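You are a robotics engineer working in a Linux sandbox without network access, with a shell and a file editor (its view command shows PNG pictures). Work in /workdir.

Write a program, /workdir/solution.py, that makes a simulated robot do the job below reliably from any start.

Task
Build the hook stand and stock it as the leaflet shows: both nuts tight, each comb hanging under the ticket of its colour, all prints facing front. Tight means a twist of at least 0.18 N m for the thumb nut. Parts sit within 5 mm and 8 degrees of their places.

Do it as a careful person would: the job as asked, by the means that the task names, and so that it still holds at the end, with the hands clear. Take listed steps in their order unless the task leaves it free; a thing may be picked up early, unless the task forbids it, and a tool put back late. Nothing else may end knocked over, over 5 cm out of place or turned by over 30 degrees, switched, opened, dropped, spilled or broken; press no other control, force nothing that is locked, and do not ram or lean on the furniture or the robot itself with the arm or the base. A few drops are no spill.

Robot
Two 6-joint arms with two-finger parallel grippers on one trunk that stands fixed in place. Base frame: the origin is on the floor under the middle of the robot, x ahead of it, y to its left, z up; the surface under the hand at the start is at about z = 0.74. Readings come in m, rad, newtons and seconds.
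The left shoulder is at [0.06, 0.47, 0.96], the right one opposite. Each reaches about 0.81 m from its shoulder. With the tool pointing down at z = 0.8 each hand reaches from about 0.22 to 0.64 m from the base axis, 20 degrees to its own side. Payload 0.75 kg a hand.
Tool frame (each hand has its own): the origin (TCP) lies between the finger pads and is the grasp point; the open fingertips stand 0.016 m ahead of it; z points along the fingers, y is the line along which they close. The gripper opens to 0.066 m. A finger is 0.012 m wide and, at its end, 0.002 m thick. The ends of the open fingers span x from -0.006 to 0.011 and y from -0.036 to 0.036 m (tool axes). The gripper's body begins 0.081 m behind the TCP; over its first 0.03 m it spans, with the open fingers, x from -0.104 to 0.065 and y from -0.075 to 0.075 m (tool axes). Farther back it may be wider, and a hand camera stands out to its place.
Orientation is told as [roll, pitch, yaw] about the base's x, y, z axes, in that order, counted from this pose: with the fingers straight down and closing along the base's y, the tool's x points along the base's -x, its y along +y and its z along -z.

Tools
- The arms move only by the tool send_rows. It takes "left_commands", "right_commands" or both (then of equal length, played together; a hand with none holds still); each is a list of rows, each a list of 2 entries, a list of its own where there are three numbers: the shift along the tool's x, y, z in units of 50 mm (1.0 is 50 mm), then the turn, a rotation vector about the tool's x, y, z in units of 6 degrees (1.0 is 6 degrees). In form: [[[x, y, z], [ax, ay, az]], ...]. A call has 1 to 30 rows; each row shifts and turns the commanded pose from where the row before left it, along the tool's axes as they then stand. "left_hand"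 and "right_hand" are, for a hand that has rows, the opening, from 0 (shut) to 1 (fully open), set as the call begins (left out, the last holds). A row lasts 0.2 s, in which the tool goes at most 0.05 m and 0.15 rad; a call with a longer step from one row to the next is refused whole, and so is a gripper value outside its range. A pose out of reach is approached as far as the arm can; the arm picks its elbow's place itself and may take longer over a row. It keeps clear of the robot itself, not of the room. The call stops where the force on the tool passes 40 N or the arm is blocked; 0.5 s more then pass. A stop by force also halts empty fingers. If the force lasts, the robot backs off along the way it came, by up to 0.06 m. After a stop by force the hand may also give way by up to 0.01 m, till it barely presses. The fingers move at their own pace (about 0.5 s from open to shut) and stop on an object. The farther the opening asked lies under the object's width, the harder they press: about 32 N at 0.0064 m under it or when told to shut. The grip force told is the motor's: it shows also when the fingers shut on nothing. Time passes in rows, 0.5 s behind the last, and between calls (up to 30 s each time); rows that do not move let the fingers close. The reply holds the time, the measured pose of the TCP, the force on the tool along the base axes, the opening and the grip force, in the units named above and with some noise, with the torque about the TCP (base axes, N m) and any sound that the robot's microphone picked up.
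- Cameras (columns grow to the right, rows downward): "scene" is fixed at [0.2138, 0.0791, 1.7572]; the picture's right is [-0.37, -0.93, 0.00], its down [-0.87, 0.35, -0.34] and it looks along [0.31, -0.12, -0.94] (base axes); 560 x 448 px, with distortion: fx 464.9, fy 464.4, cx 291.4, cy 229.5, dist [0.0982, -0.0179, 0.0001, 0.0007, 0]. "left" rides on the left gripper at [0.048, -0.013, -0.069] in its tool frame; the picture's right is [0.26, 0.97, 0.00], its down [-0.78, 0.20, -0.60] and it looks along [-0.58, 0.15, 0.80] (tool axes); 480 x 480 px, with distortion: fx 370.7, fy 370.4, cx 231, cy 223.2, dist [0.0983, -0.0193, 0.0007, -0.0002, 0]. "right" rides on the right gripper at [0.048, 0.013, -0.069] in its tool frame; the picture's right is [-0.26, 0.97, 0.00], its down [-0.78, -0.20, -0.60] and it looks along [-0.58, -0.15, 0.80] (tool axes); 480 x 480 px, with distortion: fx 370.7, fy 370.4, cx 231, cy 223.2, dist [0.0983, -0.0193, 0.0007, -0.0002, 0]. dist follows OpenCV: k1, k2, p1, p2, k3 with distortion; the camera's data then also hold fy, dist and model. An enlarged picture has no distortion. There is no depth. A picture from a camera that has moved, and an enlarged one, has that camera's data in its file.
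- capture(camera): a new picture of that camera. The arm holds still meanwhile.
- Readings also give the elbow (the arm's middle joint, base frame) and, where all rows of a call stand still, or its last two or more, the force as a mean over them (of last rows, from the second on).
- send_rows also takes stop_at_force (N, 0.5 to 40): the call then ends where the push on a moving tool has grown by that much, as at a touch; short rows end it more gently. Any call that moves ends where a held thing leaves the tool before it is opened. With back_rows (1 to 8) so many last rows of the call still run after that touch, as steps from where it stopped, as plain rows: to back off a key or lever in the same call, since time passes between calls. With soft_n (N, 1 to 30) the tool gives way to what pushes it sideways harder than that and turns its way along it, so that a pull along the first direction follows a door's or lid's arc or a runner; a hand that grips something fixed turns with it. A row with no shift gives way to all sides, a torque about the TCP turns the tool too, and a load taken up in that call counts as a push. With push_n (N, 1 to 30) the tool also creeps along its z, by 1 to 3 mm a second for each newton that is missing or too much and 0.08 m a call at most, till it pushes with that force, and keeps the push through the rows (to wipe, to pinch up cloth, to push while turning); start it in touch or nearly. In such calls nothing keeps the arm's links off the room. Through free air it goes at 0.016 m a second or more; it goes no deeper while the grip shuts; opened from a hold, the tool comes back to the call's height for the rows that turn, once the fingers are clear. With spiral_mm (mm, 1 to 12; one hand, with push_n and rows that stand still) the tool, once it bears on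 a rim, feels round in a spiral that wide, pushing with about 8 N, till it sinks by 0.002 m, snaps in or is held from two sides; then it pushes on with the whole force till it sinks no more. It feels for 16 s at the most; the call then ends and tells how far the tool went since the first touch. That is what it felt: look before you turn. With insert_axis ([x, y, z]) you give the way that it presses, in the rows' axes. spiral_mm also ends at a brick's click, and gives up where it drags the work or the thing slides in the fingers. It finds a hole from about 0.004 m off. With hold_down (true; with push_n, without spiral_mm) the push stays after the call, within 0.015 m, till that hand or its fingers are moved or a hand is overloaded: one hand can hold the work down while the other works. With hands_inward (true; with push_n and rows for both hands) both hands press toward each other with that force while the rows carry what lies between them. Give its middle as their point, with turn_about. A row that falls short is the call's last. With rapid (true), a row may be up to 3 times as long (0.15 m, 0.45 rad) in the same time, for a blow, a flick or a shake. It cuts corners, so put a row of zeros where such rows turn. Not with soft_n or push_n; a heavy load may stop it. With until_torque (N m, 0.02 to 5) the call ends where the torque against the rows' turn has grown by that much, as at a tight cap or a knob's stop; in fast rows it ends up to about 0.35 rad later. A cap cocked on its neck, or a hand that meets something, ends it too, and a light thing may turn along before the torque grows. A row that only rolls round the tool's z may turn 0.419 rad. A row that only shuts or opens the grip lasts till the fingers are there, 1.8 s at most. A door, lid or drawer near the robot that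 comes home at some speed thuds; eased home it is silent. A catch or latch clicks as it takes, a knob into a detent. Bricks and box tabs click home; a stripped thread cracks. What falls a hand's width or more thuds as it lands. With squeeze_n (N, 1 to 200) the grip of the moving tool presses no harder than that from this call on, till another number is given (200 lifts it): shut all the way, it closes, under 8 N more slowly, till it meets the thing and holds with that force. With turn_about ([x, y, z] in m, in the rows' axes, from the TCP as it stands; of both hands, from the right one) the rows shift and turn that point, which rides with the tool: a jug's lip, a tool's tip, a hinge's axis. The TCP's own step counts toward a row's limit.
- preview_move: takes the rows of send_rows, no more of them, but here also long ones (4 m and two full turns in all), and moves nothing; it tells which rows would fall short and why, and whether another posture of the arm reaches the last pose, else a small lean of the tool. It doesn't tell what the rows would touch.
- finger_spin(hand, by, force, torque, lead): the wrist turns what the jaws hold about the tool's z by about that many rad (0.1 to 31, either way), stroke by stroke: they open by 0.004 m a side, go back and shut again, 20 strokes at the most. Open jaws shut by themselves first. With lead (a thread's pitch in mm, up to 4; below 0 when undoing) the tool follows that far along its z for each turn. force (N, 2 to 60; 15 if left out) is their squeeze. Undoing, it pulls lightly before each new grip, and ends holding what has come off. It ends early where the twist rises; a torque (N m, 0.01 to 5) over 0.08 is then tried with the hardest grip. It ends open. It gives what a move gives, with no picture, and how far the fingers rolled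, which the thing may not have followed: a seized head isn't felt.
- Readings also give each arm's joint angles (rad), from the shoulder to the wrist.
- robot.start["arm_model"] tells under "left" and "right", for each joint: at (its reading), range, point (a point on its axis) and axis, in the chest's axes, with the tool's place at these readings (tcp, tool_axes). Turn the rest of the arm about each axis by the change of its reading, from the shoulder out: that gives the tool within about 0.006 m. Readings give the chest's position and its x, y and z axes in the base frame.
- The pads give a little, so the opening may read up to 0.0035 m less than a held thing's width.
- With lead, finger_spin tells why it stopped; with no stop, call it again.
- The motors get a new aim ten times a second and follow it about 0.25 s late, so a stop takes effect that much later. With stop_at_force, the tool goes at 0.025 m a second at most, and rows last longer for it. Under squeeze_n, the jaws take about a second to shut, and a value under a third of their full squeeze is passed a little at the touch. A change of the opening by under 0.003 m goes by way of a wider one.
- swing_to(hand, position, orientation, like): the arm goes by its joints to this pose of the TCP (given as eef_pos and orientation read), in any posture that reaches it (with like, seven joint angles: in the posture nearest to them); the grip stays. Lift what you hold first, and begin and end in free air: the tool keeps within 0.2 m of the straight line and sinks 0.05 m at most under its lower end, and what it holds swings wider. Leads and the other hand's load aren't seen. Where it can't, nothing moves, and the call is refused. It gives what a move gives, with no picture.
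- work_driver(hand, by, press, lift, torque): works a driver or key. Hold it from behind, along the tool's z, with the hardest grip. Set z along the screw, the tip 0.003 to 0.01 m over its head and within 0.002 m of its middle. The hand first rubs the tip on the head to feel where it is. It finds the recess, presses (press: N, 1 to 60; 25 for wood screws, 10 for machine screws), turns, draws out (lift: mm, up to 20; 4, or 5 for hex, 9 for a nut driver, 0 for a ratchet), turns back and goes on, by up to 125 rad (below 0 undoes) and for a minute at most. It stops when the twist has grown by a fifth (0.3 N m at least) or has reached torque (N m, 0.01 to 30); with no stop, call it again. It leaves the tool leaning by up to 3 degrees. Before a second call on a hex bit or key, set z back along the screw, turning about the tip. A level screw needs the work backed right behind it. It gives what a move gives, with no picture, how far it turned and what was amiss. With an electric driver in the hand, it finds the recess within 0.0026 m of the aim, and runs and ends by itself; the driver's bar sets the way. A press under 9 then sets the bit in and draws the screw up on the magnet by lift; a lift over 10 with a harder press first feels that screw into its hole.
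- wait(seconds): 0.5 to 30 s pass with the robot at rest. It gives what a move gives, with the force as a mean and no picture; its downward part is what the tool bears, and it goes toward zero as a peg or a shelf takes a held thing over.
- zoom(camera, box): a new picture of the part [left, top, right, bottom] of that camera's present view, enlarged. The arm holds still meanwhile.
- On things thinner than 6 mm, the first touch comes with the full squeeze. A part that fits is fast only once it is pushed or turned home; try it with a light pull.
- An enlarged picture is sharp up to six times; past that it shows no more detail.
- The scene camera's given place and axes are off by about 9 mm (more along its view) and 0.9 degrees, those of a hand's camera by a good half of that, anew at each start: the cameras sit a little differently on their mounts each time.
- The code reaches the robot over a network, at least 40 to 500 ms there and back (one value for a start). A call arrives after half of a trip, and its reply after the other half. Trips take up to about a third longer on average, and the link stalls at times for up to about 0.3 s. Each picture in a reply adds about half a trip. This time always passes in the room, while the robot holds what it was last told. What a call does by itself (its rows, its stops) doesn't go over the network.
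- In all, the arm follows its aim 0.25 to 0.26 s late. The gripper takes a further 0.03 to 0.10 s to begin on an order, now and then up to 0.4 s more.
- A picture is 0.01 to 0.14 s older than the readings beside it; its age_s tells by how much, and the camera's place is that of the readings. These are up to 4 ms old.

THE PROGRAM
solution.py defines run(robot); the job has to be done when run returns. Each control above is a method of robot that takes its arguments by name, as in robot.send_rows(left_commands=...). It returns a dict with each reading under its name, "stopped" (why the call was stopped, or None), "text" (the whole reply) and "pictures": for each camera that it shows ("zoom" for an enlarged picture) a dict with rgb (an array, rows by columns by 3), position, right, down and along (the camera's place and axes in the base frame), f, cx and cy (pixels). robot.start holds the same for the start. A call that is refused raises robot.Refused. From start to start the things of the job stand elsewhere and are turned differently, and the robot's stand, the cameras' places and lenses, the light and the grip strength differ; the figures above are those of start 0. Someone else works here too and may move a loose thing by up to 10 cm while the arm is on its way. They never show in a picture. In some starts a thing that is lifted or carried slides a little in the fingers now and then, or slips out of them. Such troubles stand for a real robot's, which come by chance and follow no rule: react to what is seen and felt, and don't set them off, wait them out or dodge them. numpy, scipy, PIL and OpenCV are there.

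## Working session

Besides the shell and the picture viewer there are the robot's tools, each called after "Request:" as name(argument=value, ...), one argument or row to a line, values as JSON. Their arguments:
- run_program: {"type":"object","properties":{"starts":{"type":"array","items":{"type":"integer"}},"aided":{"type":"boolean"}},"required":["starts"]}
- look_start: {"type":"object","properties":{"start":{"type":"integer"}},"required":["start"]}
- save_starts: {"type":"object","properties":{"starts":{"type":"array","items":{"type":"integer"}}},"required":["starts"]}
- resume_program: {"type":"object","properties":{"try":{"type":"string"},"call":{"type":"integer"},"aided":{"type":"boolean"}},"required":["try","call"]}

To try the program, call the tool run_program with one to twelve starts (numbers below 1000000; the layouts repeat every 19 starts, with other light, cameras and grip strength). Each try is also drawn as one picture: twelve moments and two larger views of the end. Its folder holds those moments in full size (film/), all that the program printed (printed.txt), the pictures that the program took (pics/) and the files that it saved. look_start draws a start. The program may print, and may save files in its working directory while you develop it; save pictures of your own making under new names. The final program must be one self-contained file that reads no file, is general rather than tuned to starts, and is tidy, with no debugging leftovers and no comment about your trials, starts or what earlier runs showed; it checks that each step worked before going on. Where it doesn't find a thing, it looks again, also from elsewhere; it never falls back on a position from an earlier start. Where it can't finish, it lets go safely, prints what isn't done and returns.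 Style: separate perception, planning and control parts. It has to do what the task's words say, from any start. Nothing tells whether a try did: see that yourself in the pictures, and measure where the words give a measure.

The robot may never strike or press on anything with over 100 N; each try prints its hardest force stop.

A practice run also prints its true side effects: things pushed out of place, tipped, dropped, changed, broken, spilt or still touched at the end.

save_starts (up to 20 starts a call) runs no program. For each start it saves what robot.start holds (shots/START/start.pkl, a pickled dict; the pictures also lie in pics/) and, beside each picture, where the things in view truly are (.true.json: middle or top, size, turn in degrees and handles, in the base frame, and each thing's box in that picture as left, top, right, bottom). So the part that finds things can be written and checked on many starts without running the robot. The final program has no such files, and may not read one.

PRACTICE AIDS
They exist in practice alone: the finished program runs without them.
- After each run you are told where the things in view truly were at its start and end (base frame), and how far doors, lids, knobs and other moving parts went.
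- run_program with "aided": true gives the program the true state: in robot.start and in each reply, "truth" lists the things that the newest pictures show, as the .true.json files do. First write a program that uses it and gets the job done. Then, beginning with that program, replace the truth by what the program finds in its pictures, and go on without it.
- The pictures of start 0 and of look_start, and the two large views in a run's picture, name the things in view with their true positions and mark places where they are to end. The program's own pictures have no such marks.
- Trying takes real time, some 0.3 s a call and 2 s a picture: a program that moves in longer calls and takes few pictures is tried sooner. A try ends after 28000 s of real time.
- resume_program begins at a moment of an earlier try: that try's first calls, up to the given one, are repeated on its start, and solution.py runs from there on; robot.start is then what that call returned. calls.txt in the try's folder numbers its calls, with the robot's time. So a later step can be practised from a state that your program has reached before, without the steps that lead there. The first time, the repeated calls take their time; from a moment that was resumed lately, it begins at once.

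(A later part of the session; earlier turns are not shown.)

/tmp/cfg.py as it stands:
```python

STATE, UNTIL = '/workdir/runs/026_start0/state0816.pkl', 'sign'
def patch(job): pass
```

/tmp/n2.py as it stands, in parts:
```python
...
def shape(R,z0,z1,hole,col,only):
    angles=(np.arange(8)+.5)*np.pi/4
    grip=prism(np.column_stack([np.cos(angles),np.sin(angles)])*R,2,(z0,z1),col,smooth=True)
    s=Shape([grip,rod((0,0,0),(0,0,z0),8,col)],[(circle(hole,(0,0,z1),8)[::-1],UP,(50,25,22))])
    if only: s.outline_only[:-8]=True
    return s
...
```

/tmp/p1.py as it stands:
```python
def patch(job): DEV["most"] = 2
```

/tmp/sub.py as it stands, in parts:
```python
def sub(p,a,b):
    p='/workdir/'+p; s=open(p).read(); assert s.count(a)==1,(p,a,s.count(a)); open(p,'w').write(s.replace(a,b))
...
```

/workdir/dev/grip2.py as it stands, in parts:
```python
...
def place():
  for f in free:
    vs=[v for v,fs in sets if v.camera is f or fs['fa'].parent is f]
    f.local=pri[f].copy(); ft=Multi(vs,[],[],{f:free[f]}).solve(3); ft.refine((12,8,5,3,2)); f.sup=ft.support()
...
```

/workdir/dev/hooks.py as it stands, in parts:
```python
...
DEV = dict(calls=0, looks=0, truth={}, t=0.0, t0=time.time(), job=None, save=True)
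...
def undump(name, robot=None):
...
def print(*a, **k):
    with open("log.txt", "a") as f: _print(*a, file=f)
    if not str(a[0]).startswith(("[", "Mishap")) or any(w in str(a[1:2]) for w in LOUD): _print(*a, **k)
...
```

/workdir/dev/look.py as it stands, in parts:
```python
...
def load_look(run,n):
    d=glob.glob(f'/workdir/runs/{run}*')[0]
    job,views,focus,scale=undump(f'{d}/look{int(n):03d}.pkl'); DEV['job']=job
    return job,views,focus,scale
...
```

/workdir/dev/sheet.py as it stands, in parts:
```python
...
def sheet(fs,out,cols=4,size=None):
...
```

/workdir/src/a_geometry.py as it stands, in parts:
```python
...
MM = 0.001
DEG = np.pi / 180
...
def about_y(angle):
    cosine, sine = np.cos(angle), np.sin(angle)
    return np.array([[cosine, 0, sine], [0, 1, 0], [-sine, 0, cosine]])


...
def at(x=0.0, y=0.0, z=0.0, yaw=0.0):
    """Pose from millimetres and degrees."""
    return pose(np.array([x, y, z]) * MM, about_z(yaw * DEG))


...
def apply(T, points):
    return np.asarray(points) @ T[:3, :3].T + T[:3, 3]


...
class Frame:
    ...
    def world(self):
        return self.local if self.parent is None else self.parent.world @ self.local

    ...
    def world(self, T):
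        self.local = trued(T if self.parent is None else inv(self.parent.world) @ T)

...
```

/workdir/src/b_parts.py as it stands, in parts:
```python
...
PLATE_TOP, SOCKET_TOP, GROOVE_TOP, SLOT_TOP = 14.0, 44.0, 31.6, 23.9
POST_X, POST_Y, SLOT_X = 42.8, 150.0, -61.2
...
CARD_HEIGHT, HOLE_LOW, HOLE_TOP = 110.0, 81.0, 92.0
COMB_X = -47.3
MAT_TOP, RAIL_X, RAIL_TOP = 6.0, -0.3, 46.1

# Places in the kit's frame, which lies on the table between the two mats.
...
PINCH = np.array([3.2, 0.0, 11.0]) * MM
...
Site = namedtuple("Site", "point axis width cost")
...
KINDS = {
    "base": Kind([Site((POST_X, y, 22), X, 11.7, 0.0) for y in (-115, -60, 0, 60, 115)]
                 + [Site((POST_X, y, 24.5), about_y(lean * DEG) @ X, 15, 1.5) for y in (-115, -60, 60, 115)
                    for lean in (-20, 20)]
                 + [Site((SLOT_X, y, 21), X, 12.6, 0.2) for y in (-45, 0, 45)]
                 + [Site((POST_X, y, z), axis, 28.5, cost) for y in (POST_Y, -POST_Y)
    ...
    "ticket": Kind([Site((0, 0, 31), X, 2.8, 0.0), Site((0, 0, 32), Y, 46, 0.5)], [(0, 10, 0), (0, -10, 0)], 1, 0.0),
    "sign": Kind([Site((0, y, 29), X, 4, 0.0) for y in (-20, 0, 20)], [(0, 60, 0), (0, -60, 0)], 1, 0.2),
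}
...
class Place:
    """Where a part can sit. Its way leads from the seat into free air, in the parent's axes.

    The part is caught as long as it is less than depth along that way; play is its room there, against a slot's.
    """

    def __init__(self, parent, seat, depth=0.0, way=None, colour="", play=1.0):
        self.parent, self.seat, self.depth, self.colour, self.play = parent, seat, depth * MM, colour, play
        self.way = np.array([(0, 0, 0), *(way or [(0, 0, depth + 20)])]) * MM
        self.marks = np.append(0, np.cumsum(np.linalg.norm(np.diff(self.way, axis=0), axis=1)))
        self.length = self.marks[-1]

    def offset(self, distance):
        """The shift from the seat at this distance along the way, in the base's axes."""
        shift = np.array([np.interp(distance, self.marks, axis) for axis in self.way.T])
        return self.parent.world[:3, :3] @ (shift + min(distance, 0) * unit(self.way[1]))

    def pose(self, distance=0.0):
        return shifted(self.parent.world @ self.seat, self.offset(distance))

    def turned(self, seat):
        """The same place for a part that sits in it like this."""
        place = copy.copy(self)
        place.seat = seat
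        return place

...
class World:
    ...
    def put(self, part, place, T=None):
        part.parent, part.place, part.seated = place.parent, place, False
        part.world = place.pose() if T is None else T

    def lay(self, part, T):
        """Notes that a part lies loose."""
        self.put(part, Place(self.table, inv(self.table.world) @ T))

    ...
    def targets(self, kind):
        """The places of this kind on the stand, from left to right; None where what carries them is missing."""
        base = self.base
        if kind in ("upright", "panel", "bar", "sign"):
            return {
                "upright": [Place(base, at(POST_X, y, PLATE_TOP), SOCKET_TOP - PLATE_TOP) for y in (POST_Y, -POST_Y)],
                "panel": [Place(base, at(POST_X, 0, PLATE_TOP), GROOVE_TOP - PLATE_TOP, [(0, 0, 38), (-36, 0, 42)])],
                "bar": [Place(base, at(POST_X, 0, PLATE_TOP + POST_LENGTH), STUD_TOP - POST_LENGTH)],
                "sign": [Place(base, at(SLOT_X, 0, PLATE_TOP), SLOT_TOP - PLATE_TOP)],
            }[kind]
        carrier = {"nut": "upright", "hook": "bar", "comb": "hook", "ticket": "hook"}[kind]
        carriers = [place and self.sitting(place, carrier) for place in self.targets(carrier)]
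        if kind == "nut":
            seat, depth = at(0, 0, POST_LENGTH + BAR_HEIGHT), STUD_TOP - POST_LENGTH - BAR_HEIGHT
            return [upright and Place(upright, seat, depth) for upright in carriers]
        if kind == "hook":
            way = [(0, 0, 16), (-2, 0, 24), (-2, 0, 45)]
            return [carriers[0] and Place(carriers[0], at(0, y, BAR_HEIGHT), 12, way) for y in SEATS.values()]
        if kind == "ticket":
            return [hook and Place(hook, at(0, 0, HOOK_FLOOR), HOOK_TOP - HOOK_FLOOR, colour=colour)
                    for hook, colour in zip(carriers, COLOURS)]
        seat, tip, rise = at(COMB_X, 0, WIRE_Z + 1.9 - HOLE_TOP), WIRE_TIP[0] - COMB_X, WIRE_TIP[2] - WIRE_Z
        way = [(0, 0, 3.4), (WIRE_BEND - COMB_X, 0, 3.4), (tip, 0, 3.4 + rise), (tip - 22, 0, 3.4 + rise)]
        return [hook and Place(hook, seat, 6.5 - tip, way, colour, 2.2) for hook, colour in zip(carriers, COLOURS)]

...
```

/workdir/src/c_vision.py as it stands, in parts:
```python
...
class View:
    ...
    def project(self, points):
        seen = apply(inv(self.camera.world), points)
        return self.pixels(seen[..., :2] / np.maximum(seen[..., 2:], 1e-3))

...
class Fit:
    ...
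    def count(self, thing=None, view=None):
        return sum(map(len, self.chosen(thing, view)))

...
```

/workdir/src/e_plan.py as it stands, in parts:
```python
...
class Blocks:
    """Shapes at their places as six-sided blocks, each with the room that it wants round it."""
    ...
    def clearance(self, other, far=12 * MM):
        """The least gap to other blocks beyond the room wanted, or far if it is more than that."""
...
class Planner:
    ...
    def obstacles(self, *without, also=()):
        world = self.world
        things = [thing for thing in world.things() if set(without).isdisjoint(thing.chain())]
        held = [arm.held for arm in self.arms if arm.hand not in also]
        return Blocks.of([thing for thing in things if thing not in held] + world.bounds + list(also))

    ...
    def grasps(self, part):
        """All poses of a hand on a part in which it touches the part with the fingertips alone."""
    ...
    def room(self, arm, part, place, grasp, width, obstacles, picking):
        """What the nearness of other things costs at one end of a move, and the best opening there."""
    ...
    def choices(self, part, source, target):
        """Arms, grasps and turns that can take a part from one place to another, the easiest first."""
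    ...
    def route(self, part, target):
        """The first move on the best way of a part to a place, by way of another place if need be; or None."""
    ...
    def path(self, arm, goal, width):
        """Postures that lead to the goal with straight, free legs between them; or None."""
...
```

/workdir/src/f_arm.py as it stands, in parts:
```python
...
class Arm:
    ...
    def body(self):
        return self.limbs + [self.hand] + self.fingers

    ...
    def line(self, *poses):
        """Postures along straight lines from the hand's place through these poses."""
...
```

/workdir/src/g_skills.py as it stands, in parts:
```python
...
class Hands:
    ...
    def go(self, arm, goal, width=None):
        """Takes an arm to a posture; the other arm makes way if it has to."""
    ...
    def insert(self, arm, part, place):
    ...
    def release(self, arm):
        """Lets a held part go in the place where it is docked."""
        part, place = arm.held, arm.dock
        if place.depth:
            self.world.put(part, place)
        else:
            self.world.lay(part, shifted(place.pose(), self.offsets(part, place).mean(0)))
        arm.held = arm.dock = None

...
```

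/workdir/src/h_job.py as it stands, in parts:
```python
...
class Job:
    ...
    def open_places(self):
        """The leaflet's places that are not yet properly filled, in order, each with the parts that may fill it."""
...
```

```bash
cd /workdir && cat src/h_job.py dev/hooks.py exp/go.py mk.sh build.sh
```

```text
# ======================================================================================
# The job
# ======================================================================================

class Job:
    """Goes through the leaflet's steps. After a mishap it frees the hands, looks round and carries on from there."""
    MOST_STEPS, MOST_MISHAPS_IN_A_ROW = 110, 9

    def __init__(self, robot):
        self.world, self.arms = World(), [Arm(robot, side) for side in ("left", "right")]
        self.eyes = Eyes(robot, self.world, self.arms)
        self.planner = Planner(self.world, self.arms, self.eyes)
        self.hands = Hands(self.world, self.arms, self.eyes, self.planner)
        self.mishaps = Trouble, robot.Refused
        self.move, self.doubted, self.in_a_row = None, set(), 0
        self.surveyed, self.uncalibrated, self.inspected = False, list(self.arms), False

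    def survey(self):
        world, eyes = self.world, self.eyes
        for arm in self.arms:
            arm.follow([self.planner.parking(arm)], width=arm.FULL_WIDTH)
        views = eyes.find_kit()
        eyes.check_holders(views)
        for part in world.parts:
            if not part.parent and eyes.search(views, part) < eyes.SURE:
                self.doubted.add(part)
        self.surveyed = True

    def calibrate(self, arm):
        looks = []
        for T in self.planner.inspections(arm):
            self.hands.travel(arm, T, arm.FULL_WIDTH)
            looks.append((self.eyes.capture(arm), arm.joints))
        seen = self.eyes.calibrate(arm, looks)
        self.hands.park(arm)
        if not seen:
            raise Trouble(f"the {arm.side} hand's camera does not see the kit")
        self.uncalibrated.remove(arm)

    def look_round(self):
        """Checks the base, the loose parts and the doubted ones with the hands away, and looks for what is lost."""
        world, eyes = self.world, self.eyes
        self.hands.park()
        views = eyes.overview()
        for part in world.known():
            if part in world.known() and (part in self.doubted or not part.place.depth) and eyes.absent(views, part):
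                world.lose(part)
        for part in world.parts:
            if not part.parent and eyes.search(views, part) < eyes.SURE:
                self.look_closer(part)
                views = eyes.overview()
        self.doubted = set()

    def look_closer(self, part):
        """Looks for a part with the hands' cameras: first where it may have been glimpsed, then all over."""
        world, eyes = self.world, self.eyes
        glimpse = part.parent and part.place.turned(part.local)
        for arm, point in self.planner.rounds(glimpse and apply(part.world, part.shape.middle)):
            T = self.planner.overlook(arm, point)
            if T is not None:
                self.hands.travel(arm, T, arm.FULL_WIDTH)
                view = eyes.capture(arm)
                world.lose(part)
                eyes.measure([view])
                if eyes.search([view], part) > eyes.SURE:
                    break
                world.lose(part)
        if glimpse and not part.parent:
            world.put(part, glimpse)
        self.hands.park()

    def clear_way(self, way):
        """Puts aside the loose parts that lie where the base has to pass; the long bar has first choice of a spot."""
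        world, planner = self.world, self.planner
        swept, stand = Blocks([(world.base.shape, T, 10) for T in way]), world.finished(way[-1])

        def stow(part, gone=()):
            if not part.parent or all(Blocks.of([part]).clearance(zone, MM) > 0 for zone in planner.reserved):
                return None
            built = [done for done in stand.parts if world.STEPS.index(done.kind) < world.STEPS.index(part.kind)]
            further_left = sum(other.world[1, 3] > part.world[1, 3] for other in world.of_kind(part.kind))
            move = planner.stow(part, stand.targets(part.kind)[further_left], built, gone)
            if not move:
                raise Trouble(f"the {part.name} cannot be put out of the base's way")
            return move

        (bar,), small = world.of_kind("bar"), world.of_kind("nut") + world.of_kind("hook")
        planner.reserved = [swept]
        foreseen = stow(bar, [part for part in small if part.place and not part.place.depth])
        for part in small + [bar]:
            kept = [Blocks([(bar.shape, foreseen.place.pose(), 20)])] if foreseen and part is not bar else []
            planner.reserved = [swept] + kept
            move = stow(part)
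            if move:
                return move
        planner.reserved = []
        return None

    def move_base(self):
        world, planner, eyes = self.world, self.planner, self.eyes
        move = self.clear_way(planner.base_way())
        if move:
            return self.carry(move)
        moves, way = planner.slide(planner.base_way())
        self.move = moves[0]
        self.hands.slide(moves, way)
        views = eyes.zooms(None, [world.base.world[:3, 3]], 0.45) + [eyes.capture(move.arm) for move in moves]
        if eyes.measure(views, [world.base], 3.0).seen[world.base] < eyes.SEEN:
            raise Missing(world.base)

    def carry(self, move):
        self.move = move
        self.hands.carry(move)
        self.inspected = False

    def open_places(self):
        """The leaflet's places that are not yet properly filled, in order, each with the parts that may fill it."""
        world = self.world
        for kind in world.STEPS[1:]:
            places = world.targets(kind)[::-1 if kind in ("upright", "ticket") else 1]
            homes = [place and world.home(place, kind) for place in places]
            for i, place in enumerate(places):
                if not homes[i]:
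                    sitting = [place and world.sitting(place, kind) for place in places]
                    taken = sitting if kind == "nut" else homes[:i]
                    parts = [part for part in world.of_kind(kind) if part not in taken]
                    parts = [sitting[i]] if sitting[i] else parts
                    yield kind, place, {part: 1.5 * (part in homes) for part in parts
                                        if part.parent and place and part.colour == place.colour}

    def fill(self, kind, place, parts):
        moves = [move._replace(cost=move.cost + extra) for part, extra in parts.items()
                 if (move := self.planner.route(part, place))]
        if not moves:
            self.doubted.update(parts)
            raise Trouble(f"no {kind} can be brought to its place")
        self.carry(min(moves, key=lambda move: move.cost))

    def inspect(self):
        """Looks the finished stand over; what no longer sits well has to be done again."""
        self.doubted = set(self.world.parts)
        self.look_round()
        self.inspected = True

    def advance(self):
        """Does the next thing that is to be done; tells whether there was one."""
        world, planner = self.world, self.planner
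        self.hands.disengage(self.move)
        if not self.surveyed:
            self.survey()
        elif self.uncalibrated:
            self.calibrate(self.uncalibrated[0])
        elif self.move and self.move.arm.held:
            self.move = planner.unloading(self.move, self.in_a_row < 2)
            self.hands.deliver(self.move)
        elif self.doubted:
            self.look_round()
        elif not world.base.parent:
            raise Missing(world.base)
        elif not world.load(world.base) and not self.hands.near(world.base.world, planner.base_goal()):
            self.move_base()
            self.in_a_row = 0
        elif opening := next(self.open_places(), None):
            self.fill(*opening)
            self.in_a_row = 0
        elif not self.inspected:
            self.inspect()
        else:
            return False
        return True

    def note(self, mishap):
        print(f"Mishap: {mishap}.")
        self.in_a_row += 1
        if not isinstance(mishap, Moved):
            self.doubted.update([self.world.base, getattr(mishap, "part", self.world.base)])
            if self.move:
                self.doubted.update(link for link in [self.move.part, *self.move.place.parent.chain()]
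                                    if link in self.world.parts)
                self.planner.failed.append(self.move)

    def work(self):
        for _ in range(self.MOST_STEPS):
            try:
                if not self.advance():
                    return
            except self.mishaps as mishap:
                self.note(mishap)
                if self.in_a_row > self.MOST_MISHAPS_IN_A_ROW:
                    return

    def leave(self):
        """Puts down what is still held, takes the hands away and tells what is not done."""
        steps = [lambda: self.hands.disengage(self.move)]
        if self.move and self.move.arm.held:
            steps.append(lambda: self.move.arm.held and self.hands.deliver(self.planner.unloading(self.move, False)))
        for step in steps + [lambda arm=arm: self.hands.park(arm) for arm in self.arms]:
            try:
                step()
            except self.mishaps as mishap:
                print(f"Mishap: {mishap}.")
        missing = [kind for kind, _, _ in self.open_places()]
        print("Not in place: " + ", ".join(missing) + "." if missing else "The stand is built and stocked.")


def run(robot):
    job = Job(robot)
    try:
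        job.work()
    finally:
        job.leave()


# ---------------------------------------------------------------- development only
import pickle, time, io, os, traceback
np.set_printoptions(precision=1, suppress=True, linewidth=220)
U = np.array([1e3, 1e3, 1e3, 57.3, 57.3, 57.3])
DEV = dict(calls=0, looks=0, truth={}, t=0.0, t0=time.time(), job=None, save=True)


class _P(pickle.Pickler):
    def persistent_id(self, o):
        if isinstance(o, type) and globals().get(o.__name__) is o and o.__module__ == Frame.__module__: return ("class", o.__name__)
        if isinstance(o, Shape):
            for k, v in SHAPES.items():
                if v is o: return ("shape", k)
        if isinstance(o, Spy): return ("robot", 0)
        if o is DEV["job"].mishaps: return ("dict", 1)
        if isinstance(o, np.ndarray) and o.ndim == 3 and o.shape[0] > 300 and o.shape[1] > 300 and o.dtype == np.float32:
            return ("image", DEV.setdefault("images", {}).get(id(o)))
        if o is DEV["job"].planner.grasp_sets: return ("dict", 0)


def dump(name, what):
    with open(name, "wb") as f: _P(f).dump(what)


def undump(name, robot=None):
    class _U(pickle.Unpickler):
        def persistent_load(self, p):
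            k, v = p
            if k == "image":
                import glob
                files = sorted((f for f in glob.glob(os.path.dirname(name) + "/pics/*.png") if "/000_" not in f), key=lambda f: int(os.path.basename(f).split("_")[0]))
                first = min(int(m.split("_")[0]) for m in [os.path.basename(f) for f in files]) if files else 0
                calls = open(os.path.dirname(name) + "/calls.txt").read().splitlines() if os.path.exists(os.path.dirname(name) + "/calls.txt") else []
                import re
                log = open(os.path.dirname(name) + "/log.txt").read(); c0 = int(re.match(r"\[(\d+)", log).group(1))
                if c0 > 10 and any(l.split()[0] == str(c0) and l.split()[-1] in ("zoom", "capture") for l in calls): files = files[1:]
                f = v and int(v.split("_")[0]) < len(files) and files[int(v.split("_")[0])]
                if not f or not os.path.exists(f): return None
                return cv2.GaussianBlur(cv2.imread(f)[..., ::-1].astype(np.float32), (0, 0), 0.8)
            return {"class": lambda: globals()[v], "shape": lambda: SHAPES[v], "robot": lambda: robot, "dict": dict}[k]()
    return _U(open(name, "rb")).load()


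class Spy:
    Refused = None
    def __init__(self, robot):
        self.robot, self.start, self.Refused = robot, robot.start, robot.Refused
        self.note(robot.start)
    def note(self, r):
        DEV["t"] = r.get("time_s", DEV["t"])
        if r.get("truth"): DEV["truth"] = r["truth"]
    def __getattr__(self, name):
        def call(**kw):
            r = getattr(self.robot, name)(**kw)
            DEV["calls"] += 1; self.note(r)
            if r.get("pictures"):
                DEV["pics"] = DEV.get("pics", -1) + 1
                DEV["last_pic"] = f"{DEV['pics']:03d}_{next(iter(r['pictures']))}.png"
            if r.get("stopped") and "torque grew" not in r["stopped"]: say("STOPPED", name, r["stopped"])
            for line in r["text"].splitlines():
                if "sound" in line.lower() or "heard" in line.lower() or "microphone" in line.lower(): say("SOUND", line)
            if name in ("finger_spin",) or "push_n" in kw: say(name, {k: v for k, v in kw.items() if "commands" not in k}, "|".join(l for l in r["text"].splitlines() if not l.startswith(("left_", "right_", "chest", "time_s"))))
            return r
        return call


def say(*a):
    print(f"[{DEV['calls']} {DEV['t']:.0f}s {time.time() - DEV['t0']:.0f}r]", *a, flush=True)


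def wrap_(cls, name):
    def deco(f):
        old = getattr(cls, name)
        setattr(cls, name, lambda self, *a, **k: f(old, self, *a, **k))
    return deco


def brief(T): return np.r_[T[:3, 3] * 1e3, yaw_of(T) / DEG, tilt_of(T) / DEG]


@wrap_(Eyes, "take")
def _(old, self, arm, reply):
    v = old(self, arm, reply); v.name = DEV.get("last_pic"); DEV.setdefault("images", {})[id(v.image)] = v.name
    return v


@wrap_(Eyes, "measure")
def _(old, self, views, focus=(), scale=1.0):
    DEV["looks"] += 1; n = DEV["looks"]; t = time.process_time()
    if DEV["save"]: dump(f"look{n:03d}.pkl", (DEV["job"], views, focus, scale))
    frames = [a.hand for a in self.arms] + [p for p in dict.fromkeys([*focus, self.world.base]) if p.parent]
    before = [f.local for f in frames]
    fit = old(self, views, focus, scale); DEV["fit"] = fit
    moves = [f"{f.name} {twist_between(b, f.local) * U}" for f, b in zip(frames, before) if np.abs(b - f.local).max() > 2e-4]
    say(f" look{n} x{scale}", " ".join(f"{getattr(v, 'name', '')[:-4]}:{fit.support(view=v):.2f}/{fit.count(view=v)}" for v in views),
        "|", " ".join(f"{p.name}:{fit.seen[p]:.2f}/{fit.count(p)}" for p in focus), "|", "; ".join(moves), f"{time.process_time() - t:.1f}s")
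    return fit


@wrap_(Eyes, "search")
def _(old, self, views, part):
    t = time.process_time(); DEV["looks"] += 1
    if DEV["save"]: dump(f"look{DEV['looks']:03d}.pkl", (DEV["job"], views, part, None))
    r = old(self, views, part); say(f" search{DEV['looks']}", part.name, round(r, 2), r and brief(part.world), f"{time.process_time() - t:.1f}s"); return r


@wrap_(Hands, "carry")
def _(old, self, m):
    H, P = m.part.world @ m.grasp, m.place.pose() @ m.grasp
    say("CARRY", m.part.name, m.arm.side, f"cost {m.cost:.2f} width {m.width * 1e3:.0f} open {np.array(m.openings) * 1e3} from", brief(m.part.world), "to", brief(m.place.pose()),
        "depth", round(m.place.depth * 1e3), "z", H[:3, 2] * 10, P[:3, 2] * 10, "xz", H[2, 0].round(1), f"strain {m.arm.strain(H):.2f} {m.arm.strain(P):.2f}")
    old(self, m)
    say(" done; misfit", np.array(m.place.misfit(m.part)) * [1e3, 57.3], m.part.seated)


@wrap_(Arm, "step_to")
def _(old, self, T, point=PINCH, *a):
    old(self, T, point, *a); p = self.held; place = DEV.get("place")
    extra = f"s {place.progress(p) * 1e3:.1f} off {Hands.offsets(p, place).ravel() * 1e3}" if p and place and p.kind != "base" else ""
    say("   step err", (apply(self.hand.world, point) - apply(T, point)) * 1e3, f"{gap_between(T, self.hand.world)[1] / DEG:.1f}d", "lag", self.lag * 1e3, "F", np.array(self.reply[self.side + "_ft_force"]), extra)


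@wrap_(Arm, "roll")
def _(old, self, goal, *a, **k):
    j = self.joints[5]; r = old(self, goal, *a, **k); say(f"  roll {j:.2f} -> {self.joints[5]:.2f} of {goal:.2f}", k, r, self.reply[self.side + "_wrist_torque"][2]); return r


@wrap_(Arm, "set_width")
def _(old, self, w, **k):
    old(self, w, **k); say(f"  width {w * 1e3:.1f} -> {self.width * 1e3:.1f} force {self.reply[self.side + '_gripper_force']}")


for _n in ("insert", "set_down"):
    @wrap_(Hands, _n)
    def _(old, self, arm, part, place):
        DEV["place"] = place; return old(self, arm, part, place)


@wrap_(Hands, "watch")
def _(old, self, arm, part, place, *a):
    old(self, arm, part, place, *a)
    say(f"  watch: s {place.progress(part) * 1e3:.1f} off", self.offsets(part, place).ravel() * 1e3, f"turn {place.misfit(part)[1] / DEG:.1f}", "spread", DEV["fit"].spread(part, place.parent, part.tips[0]) * U * 10)


for _n in ("path", "lookout", "route"):
    @wrap_(Planner, _n)
    def _(old, self, *a, _n=_n, **k):
        t = time.process_time(); r = old(self, *a, **k); t = time.process_time() - t
        if _n == "path": say("  path", a[0].side, r and len(r), f"{t:.1f}s")
        if _n == "lookout": say("  lookout", r is not None and (r @ a[0].camera.local)[:3, 3] * 1e3 - a[2].pose()[:3, 3] * 1e3, f"{t:.1f}s")
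        if _n == "route": say(" route", a[0].name, r and round(r.cost, 2), f"{t:.1f}s")
        return r


def checkpoint(tag=""):
    dump(f"state{DEV['calls']:04d}.pkl", DEV["job"]); say("CHECKPOINT", DEV["calls"], tag)


def begin(robot, state=None):
    spy = Spy(robot)
    if state:
        DEV["job"] = job = undump(state, spy); DEV["calls"] = DEV["first"] = int(state[-8:-4])
        if not hasattr(job, "surveyed"):
            job.__dict__.update(move=None, doubted=set(), in_a_row=0, surveyed=True, uncalibrated=[], inspected=False)
            job.planner.failed = []
            for a in job.arms: a.dock = a.opening = None
            for p in job.world.parts: p.seated = bool(p.place and p.place.depth and p.parent is not job.world.table)
        job.mishaps = Trouble, robot.Refused
    else:
        DEV["job"] = job = Job(spy)
    return job


@wrap_(Job, "note")
def _(old, self, m):
    say("TROUBLE", repr(m), [f"{f.name}:{f.lineno}" for f in traceback.extract_tb(m.__traceback__) if f.name not in ("_", "<lambda>")][-4:])
    DEV["troubles"] = DEV.get("troubles", 0) + 1
    old(self, m)
    if DEV["troubles"] > DEV.get("most", 99): raise Halt()


class Halt(Exception): pass


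@wrap_(Eyes, "absent")
def _(old, self, views, part):
    r = old(self, views, part)
    if r: say("  absent", part.name)
    return r


_steer = steer
def steer(aims):
    r = _steer(aims)
    say("   steer", *[f"{a.side[0]} off {twist_between(a.hand.world, T)[[0, 1, 2, 5]] * U[[0, 1, 2, 5]]} F {np.array(a.reply[a.side + '_ft_force'])} w {a.width * 1e3:.0f}" for a, T in aims.items()])
    return r


@wrap_(Hands, "slide")
def _(old, self, moves, way):
    say("SLIDE", brief(way[0]), "to", brief(way[-1]), [(m.arm.side, np.round(apply(m.grasp, PINCH) * 1e3).tolist(), m.grasp[:3, 2].round(1).tolist()) for m in moves])
    old(self, moves, way); say(" slid to", brief(self.world.base.world))


_print = print
def print(*a, **k):
    with open("log.txt", "a") as f: _print(*a, file=f)
    if not str(a[0]).startswith(("[", "Mishap")) or any(w in str(a[1:2]) for w in LOUD): _print(*a, **k)
LOUD = ("SOUND", "TROUBLE")


def run(robot):
    job = begin(robot, STATE)
    patch(job)
    advance = Job.advance

    def stepping(self):
        if self.surveyed and not self.uncalibrated and not (self.move and self.move.arm.held):
            kind = next(self.open_places(), ['end'])[0]
            if kind == UNTIL and (kind != 'upright' or self.hands.near(self.world.base.world, self.planner.base_goal())): raise Halt()
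        more = advance(self)
        checkpoint()
        return more
    Job.advance = stepping
    try:
        job.work()
        job.leave()
    except Halt:
        pass
    except Exception as t:
        print("FAILED", repr(t), [f"{f.name}:{f.lineno}" for f in traceback.extract_tb(t.__traceback__) if f.name not in ("_", "<lambda>")][-5:])
    print("real", round(time.time() - DEV["t0"]), "cpu", round(time.process_time()))
#!/bin/bash
# mk.sh STATE(run:call or -) UNTIL [exp file]
cd /workdir
if [ "$1" = "-" ]; then S=None; else S="'/workdir/runs/${1%:*}/state$(printf %04d ${1#*:}).pkl'"; fi
printf "\nSTATE, UNTIL = $S, '$2'\ndef patch(job): pass\n" > /tmp/cfg.py
./build.sh /tmp/cfg.py exp/go.py $3
#!/bin/bash
cd /workdir
if [ -z "$1" ]; then cat src/*.py > solution.py; else cat src/*.py dev/hooks.py "$@" > solution.py; fi
python3 -c "import ast;ast.parse(open('solution.py').read())"
```

```bash
cd /workdir && cat dev/sub.py && python3 - <<'E'
import sys; sys.path.insert(0,'dev')
from sub import *
sub('src/b_parts.py','''    The part is caught as long as it is less than depth along that way; play is its room there, against a slot's.
    """

    def __init__(self, parent, seat, depth=0.0, way=None, colour="", play=1.0):
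        self.parent, self.seat, self.depth, self.colour, self.play = parent, seat, depth * MM, colour, play
''','''    The part is caught as long as it is less than depth along that way; play is its room there, against a slot's.
    Where the hand cannot bring a part all the way, rest is the place that it slips into when it is let go.
    """
    rest = None

    def __init__(self, parent, seat, depth=0.0, way=None, colour="", play=1.0, rest=None):
        self.parent, self.seat, self.depth, self.colour, self.play = parent, seat, depth * MM, colour, play
        self.rest = rest
''')
sub('src/b_parts.py','''        if kind in ("upright", "panel", "bar", "sign"):
''','''        if kind == "sign":
            slot = Place(base, at(SLOT_X, 0, PLATE_TOP), SLOT_TOP - PLATE_TOP)
            leaning = at(SLOT_X + 0.2, 0, PLATE_TOP + 4) @ pose(rotation=about_y(-SIGN_LEAN))
            return [Place(base, leaning, 6.4, [(0, 0, 12), (-12, 0, 34)], rest=slot)]
        if kind in ("upright", "panel", "bar"):
''')
sub('src/b_parts.py','''                "sign": [Place(base, at(SLOT_X, 0, PLATE_TOP), SLOT_TOP - PLATE_TOP)],
''','')
sub('src/b_parts.py','''COMB_X = -47.3
''','''COMB_X = -47.3
SIGN_LEAN = 14 * DEG  # keeps the gripper's body off the combs while the sign goes in
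''')
sub('src/b_parts.py','Site((0, y, 29), X, 4, 0.0) for y in (-20, 0, 20)','Site((0, y, 30), X, 4, 0.0) for y in (-2, 2)')
sub('src/g_skills.py','''            self.world.put(part, place)
        else:
            self.world.lay(part, shifted''','''            self.world.put(part, place.rest or place)
        else:
            self.world.lay(part, shifted''')
E
cat dev/t_plan.py; ls runs/027_start0/*.pkl | tail -3
```

```text
def sub(p,a,b):
    p='/workdir/'+p; s=open(p).read(); assert s.count(a)==1,(p,a,s.count(a)); open(p,'w').write(s.replace(a,b))
def between(p,a,b,new):
    p='/workdir/'+p; s=open(p).read(); assert s.count(a)==1,(p,a,s.count(a)); i=s.index(a); j=s.index(b,i) if b else len(s); open(p,'w').write(s[:i]+new+s[j:])
from base0 import *
r=Fake(2); j=Job(r); w=j.world; e=j.eyes; P=j.planner
views=e.find_kit()
for a in j.arms:
    q=P.parking(a); print(q,[T[:3,3] for T in a.links.chain(q)], a.links.strain(q)); 
for p in w.parts:
    if not p.parent: t=time.time(); print(p.name,e.search(views,p),p.parent and (p.world[:3,3],yaw_of(p.world)/DEG,tilt_of(p.world)/DEG),time.time()-t)
for a in j.arms: a.joints=P.parking(a); a.place_frames()
for a in j.arms:
    t=time.time(); H=P.inspections(a); print(time.time()-t)
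    for T in H:
        q=a.calibration.joints_for(T); t=time.time(); path=P.path(a,q,.066); print(T[:3,3],q,path and len(path),time.time()-t); a.joints=q; a.place_frames()
    a.joints=P.parking(a); a.place_frames()
for p in w.parts[:8]: t=time.time(); print(p.name,len(P.grasps(p).poses),time.time()-t)
runs/027_start0/state1165.pkl
runs/027_start0/state1204.pkl
runs/027_start0/state1245.pkl
```

```bash
cd /workdir && cat dev/base0.py && cat > dev/t_sign.py <<'E'
from base0 import *
j=undump('/workdir/runs/027_start0/state1245.pkl',None); DEV['job']=j; w=j.world; P=j.planner
for p in w.parts: p.tips=np.array(KINDS[p.kind].tips)*MM
kind,place,parts=next(j.open_places()); print(kind,place.pose(),parts)
sign=list(parts)[0]
obst=P.obstacles(sign)
G=P.grasps(sign)
for c,arm,i,pl in P.choices(sign,sign.place.turned(sign.local),place)[:8]:
    g=G.poses[i]
    print(arm.side,round(c,2),apply(g,PINCH)*1e3,g[:3,2].round(2),g[:3,0].round(2),[round(Blocks(P.body(arm,pl.pose(s)@g,0.004,(0,0))).clearance(obst,.03)*1e3,1) for s in (0,.006,.012,.024,.04)],P.room(arm,sign,pl,g,.004,obst,False))
print(P.route(sign,place))
E
./mk.sh 027_start0:1245 none /tmp/p1.py; cd dev && python3 t_sign.py
```

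```text
import sys,glob; sys.path.insert(0,'/workdir/dev')
from common import *
from sheet import sheet
g=load(*sorted(f[9:] for f in glob.glob('/workdir/src/*.py'))); globals().update({k:v for k,v in g.items() if not k.startswith('__')})
np.set_printoptions(precision=2,suppress=True,linewidth=200)
U=np.array([1e3,1e3,1e3,57.3,57.3,57.3])
OFF=[(0,0),(-.1,-.1),(0,0),(0,-.1),(-.1,.05),(-.05,0),(-.1,0),(-.05,0),(-.05,.1),(-.1,.05),(-.05,.1),(-.05,0),(0,.05),(-.05,.05),(-.05,.1),(0,-.05),(-.05,-.1),(-.05,0),(-.05,.05)]
class Fake:
    def __init__(s,n): s.start=pickle.load(open(f'/workdir/shots/{n}/start.pkl','rb')); s.truth=json.load(open(f'/workdir/shots/{n}/pics/000_scene.true.json'))['things']
    def capture(s,camera): return {'pictures':{camera:s.start['pictures'][camera]}}
    def zoom(s,camera,box):
        p=dict(s.start['pictures'][camera]); v=View(p,None); k=v.size[0]/(box[2]-box[0])
        f=p['f']*k; lo=v.flats(np.array([(box[0]+box[2])/2,(box[1]+box[3])/2])); c=v.size/2-lo*f
        G=np.stack(np.meshgrid(*map(np.arange,v.size)),-1); im=cv2.remap(p['rgb'],np.float32(v.pixels((G-c)/f)),None,cv2.INTER_CUBIC)
        q={k:p[k] for k in('position','right','down','along')}; q.update(rgb=im,f=f,cx=c[0],cy=c[1]); return {'pictures':{'zoom':q}}
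class Replay:
    """pictures of a run, in order"""
    Refused=Exception
    def __init__(s,run):
        s.dir=f'/workdir/runs/{run}'; s.start=pickle.load(open(f'/workdir/shots/{int(run.split("start")[1])%19}/start.pkl','rb')); s.files=[f for f in sorted(glob.glob(s.dir+'/pics/*.png')) if '/000_' not in f]
    def capture(s,**k):
        f=s.files.pop(0); p=json.load(open(f[:-4]+'.json')); p['rgb']=cv2.imread(f)[...,::-1]; return {'pictures':{'x':p},'text':''}
    zoom=capture
def dev():
    exec(compile(open('/workdir/dev/hooks.py').read(),'hooks','exec'),g); globals().update({k:v for k,v in g.items() if not k.startswith('__')}); g['DEV']['save']=False; g['print']=g['_print']; globals()['print']=g['_print']
    np.set_printoptions(precision=2,suppress=True,linewidth=200); return g
def draw(view,edges,scale=1):
    view.rgb=np.uint8(view.image.clip(0,255)); return overlay(g,view,edges,scale)Traceback (most recent call last):
  File "/workdir/dev/t_sign.py", line 2, in <module>
    j=undump('/workdir/runs/027_start0/state1245.pkl',None); DEV['job']=j; w=j.world; P=j.planner
      ^^^^^^
NameError: name 'undump' is not defined
```

```bash
cd /workdir/dev && sed -i '1a dev(); from base0 import *' t_sign.py && python3 t_sign.py
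```

```text
sign [[ 0.97 -0.01 -0.25  0.32]
 [ 0.01  1.   -0.   -0.  ]
 [ 0.25 -0.    0.97  0.76]
 [ 0.    0.    0.    1.  ]] {<sol.Part object at 0x7f7582a3fac0>: 0.0}
left 0.05 [ 0. -2. 30.] [ 0.  0. -1.] [-0.  1.  0.] [np.float64(5.7), np.float64(5.7), np.float64(5.7), np.float64(6.7), np.float64(19.3)] (inf, 0.0)
left 0.05 [ 0.  2. 30.] [ 0.  0. -1.] [-0.  1.  0.] [np.float64(4.9), np.float64(4.9), np.float64(4.9), np.float64(6.7), np.float64(19.3)] (inf, 0.0)
left 0.08 [ 0. -2. 30.] [ 0.   -0.17 -0.98] [ 0.    0.98 -0.17] [np.float64(-8.3), np.float64(-7.2), np.float64(-6.2), np.float64(0.9), np.float64(13.4)] (inf, 0.0)
left 0.08 [ 0.  2. 30.] [ 0.   -0.17 -0.98] [ 0.    0.98 -0.17] [np.float64(-12.2), np.float64(-11.2), np.float64(-9.8), np.float64(1.6), np.float64(14.0)] (inf, 0.0)
left 0.28 [ 0.  2. 30.] [ 0.    0.17 -0.98] [-0.    0.98  0.17] [np.float64(-7.3), np.float64(-6.3), np.float64(-5.3), np.float64(1.4), np.float64(14.1)] (inf, 0.0)
left 0.37 [ 0. -2. 30.] [ 0.    0.17 -0.98] [-0.    0.98  0.17] [np.float64(-11.2), np.float64(-10.2), np.float64(-9.2), np.float64(2.1), np.float64(14.5)] (inf, 0.0)
left 0.62 [ 0. -2. 30.] [ 0.   -0.34 -0.94] [ 0.    0.94 -0.34] [np.float64(-21.1), np.float64(-18.8), np.float64(-13.4), np.float64(-2.5), np.float64(9.4)] (inf, 0.0)
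left 0.65 [ 0. -2. 30.] [ 0.   -0.34 -0.94] [ 0.   -0.94  0.34] [np.float64(-21.1), np.float64(-18.8), np.float64(-13.4), np.float64(-2.5), np.float64(9.4)] (inf, 0.0)
[0 0s 1r]  route sign 2.84 0.3s
Move(cost=np.float64(2.837814899073557), part=<sol.Part object at 0x7f7582a3fac0>, arm=<sol.Arm object at 0x7f7582bf9be0>, grasp=array([[ 0.  , -1.  ,  0.  ,  0.  ],
       [-1.  , -0.  ,  0.  ,  0.01],
       [ 0.  , -0.  , -1.  ,  0.04],
       [ 0.  ,  0.  ,  0.  ,  1.  ]]), width=np.float64(0.004), place=<sol.Place object at 0x7f7582ba7530>, openings=(np.float64(0.022000000000000002), np.float64(0.022000000000000002)))
```

```bash
cd /workdir && cat dev/big.py dev/look.py && grep -n "look.* x1.0" runs/027_start0/log.txt | grep -i "ticket" | tail -12 | cut -c1-200
```

```text
"""python3 dev/big.py RUN N view [scale] ... : plain and overlay enlarged round the focus tips"""
from look import *
ims=[]
for a in sys.argv[2:]:
    n,k=a.split(':'); job,views,focus,scale=load_look(sys.argv[1],n); fit=job.eyes.measure(views,focus,scale); v=views[int(k)]
    c=v.project(apply(focus[0].world,focus[0].tips.mean(0))); h=int(0.03*v.focal[0]/apply(inv(v.camera.world),apply(focus[0].world,focus[0].tips.mean(0)))[2]); s=max(1,round(300/h))
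    for e in ([],fit.edges):
        im=draw(v,e,s); im=np.pad(im,((h*s,h*s),(h*s,h*s),(0,0))); x,y=(c*s).astype(int); ims.append(cv2.resize(im[y:y+2*h*s,x:x+2*h*s],(520,520)))
sheet(ims,'pics/a.png',4)
"""python3 dev/look.py RUN N [N...]: redo measurement N and draw it"""
from base0 import *
globals().update({k:v for k,v in dev().items() if k[:2]!='__'})
def load_look(run,n):
    d=glob.glob(f'/workdir/runs/{run}*')[0]
    job,views,focus,scale=undump(f'{d}/look{int(n):03d}.pkl'); DEV['job']=job
    return job,views,focus,scale
if __name__=='__main__':
    ims=[]
    for n in sys.argv[2:]:
        job,views,focus,scale=load_look(sys.argv[1],n)
        if scale is None:
            job.eyes.search(views,focus); fit=Fit(views,job.world.things()[1:],job.eyes.scenery(),{v.camera:doubt(1e-3,1e-3) for v in views}); fit.refine((1,))
        else: fit=job.eyes.measure(views,focus,scale)
        ims+=[draw(v,fit.edges) for v in views]
    sheet(ims,'pics/a.png',min(4,len(ims)) if len(ims)!=6 else 3)
296:[1152 1738s 670r]  look47 x1.0 100_zoom:0.53/774 101_zoom:0.55/1191 102_left:0.69/578 | orange ticket:0.81/165 hook:0.62/384 | left hand [ 0.1 -0.5 -0.2 -0.  -0.  -0. ]; right hand [-0.4  0.6 -0.2
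306:[1165 1754s 689r]  look48 x1.0 103_zoom:0.50/1146 104_left:0.68/610 105_zoom:0.50/1130 | orange ticket:0.87/193 | left hand [-0.2  0.3  0.5 -0.   0.1  0.1]; right hand [-0.3  0.4  0.5 -0.1 -0.1  0
312:[1168 1766s 696r]  look49 x1.0 106_left:0.78/347 | pink ticket:0.92/53 | left hand [ 0.7  0.5 -0.1 -0.2  0.  -0. ]; pink ticket [-0.   0.   0.   0.2  0.1 -0.1]; base [ 0.8  0.8 -0.  -0.   0.  -0.1
315:[1172 1770s 699r]  look50 x1.0 107_left:0.73/348 | pink ticket:0.77/89 | left hand [ 0.2  0.1  0.3 -0.1  0.1  0. ]; pink ticket [ 0.4  0.2  0.  -0.1 -0.4  0.2] 0.3s
322:[1183 1781s 717r]  look51 x1.0 108_zoom:0.48/912 109_zoom:0.52/1017 110_right:0.68/1002 111_left:0.66/486 | pink ticket:0.81/159 hook:0.69/435 | left hand [ 0.3  0.6 -0.2  0.   0.1 -0. ]; right ha
328:[1190 1794s 729r]  look52 x1.0 112_zoom:0.52/849 113_zoom:0.56/1031 114_left:0.66/504 | pink ticket:0.79/183 hook:0.64/330 | left hand [ 0.2 -0.2 -0.1  0.  -0.  -0.1]; right hand [-0.2  0.8 -0.3 -
339:[1204 1810s 750r]  look53 x1.0 115_zoom:0.52/1066 116_left:0.64/980 117_zoom:0.56/956 | pink ticket:0.73/209 | left hand [-0.1 -0.3  0.   0.1  0.  -0.1]; right hand [-0.5  0.1  0.2 -0.  -0.1 -0. ]
345:[1207 1820s 755r]  look54 x1.0 118_left:0.77/368 | green ticket:0.73/73 | left hand [-0.  -0.4 -0.3  0.2 -0.1 -0.1]; green ticket [ 0.1 -0.1  0.   0.3 -0.9 -0.2] 0.5s
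348:[1211 1824s 759r]  look55 x1.0 119_left:0.70/339 | green ticket:0.66/89 | left hand [-0.3  0.4 -0.  -0.1 -0.1 -0. ]; green ticket [ 0.1  0.   0.  -0.3 -0.2 -0. ] 0.6s
356:[1225 1847s 781r]  look56 x1.0 120_zoom:0.57/610 121_zoom:0.50/729 122_right:0.68/867 123_left:0.70/465 | green ticket:0.90/213 hook:0.74/377 | left hand [ 0.3  0.3  0.2  0.1  0.1 -0. ]; right han
362:[1232 1856s 791r]  look57 x1.0 124_zoom:0.57/511 125_zoom:0.50/806 126_left:0.67/458 | green ticket:0.80/181 hook:0.70/298 | left hand [ 0.1 -0.1  0.2  0.1  0.1 -0. ]; right hand [-0.  -0.4  0.1  
372:[1245 1871s 808r]  look58 x1.0 127_zoom:0.55/745 128_left:0.71/716 129_zoom:0.46/791 | green ticket:0.78/219 | left hand [ 0.1  0.1 -0.1 -0.  -0.   0. ]; right hand [ 0.5 -0.2 -0.   0.   0.   0.1]
```

```bash
cd /workdir && cat > dev/t_hand.py <<'E'
from look import *
ims=[]
for run,n,k in (('027',51,2),('027',56,2),('027',47,1),('027',56,0)):
    job,views,focus,scale=load_look(run,n); v=views[k]
    im=np.uint8((v.image/255)**0.6*255); im=cv2.resize(im,None,fx=1.6,fy=1.6)
    for a in job.arms:
        if a.camera is v.camera: continue
        for hull in apply(a.hand.world,a.hand.shape.hulls):
            px=v.project(hull)*1.6
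            for i,j in itertools.combinations(range(8),2):
                if bin(i^j).count('1')==1: cv2.line(im,tuple(np.int32(px[i])),tuple(np.int32(px[j])),(0,255,0),1)
    ims.append(im)
sheet(ims,'/workdir/pics/a.png',2)
E
rm -f pics/a.png; python3 dev/t_hand.py
```

```text
(no output)
```

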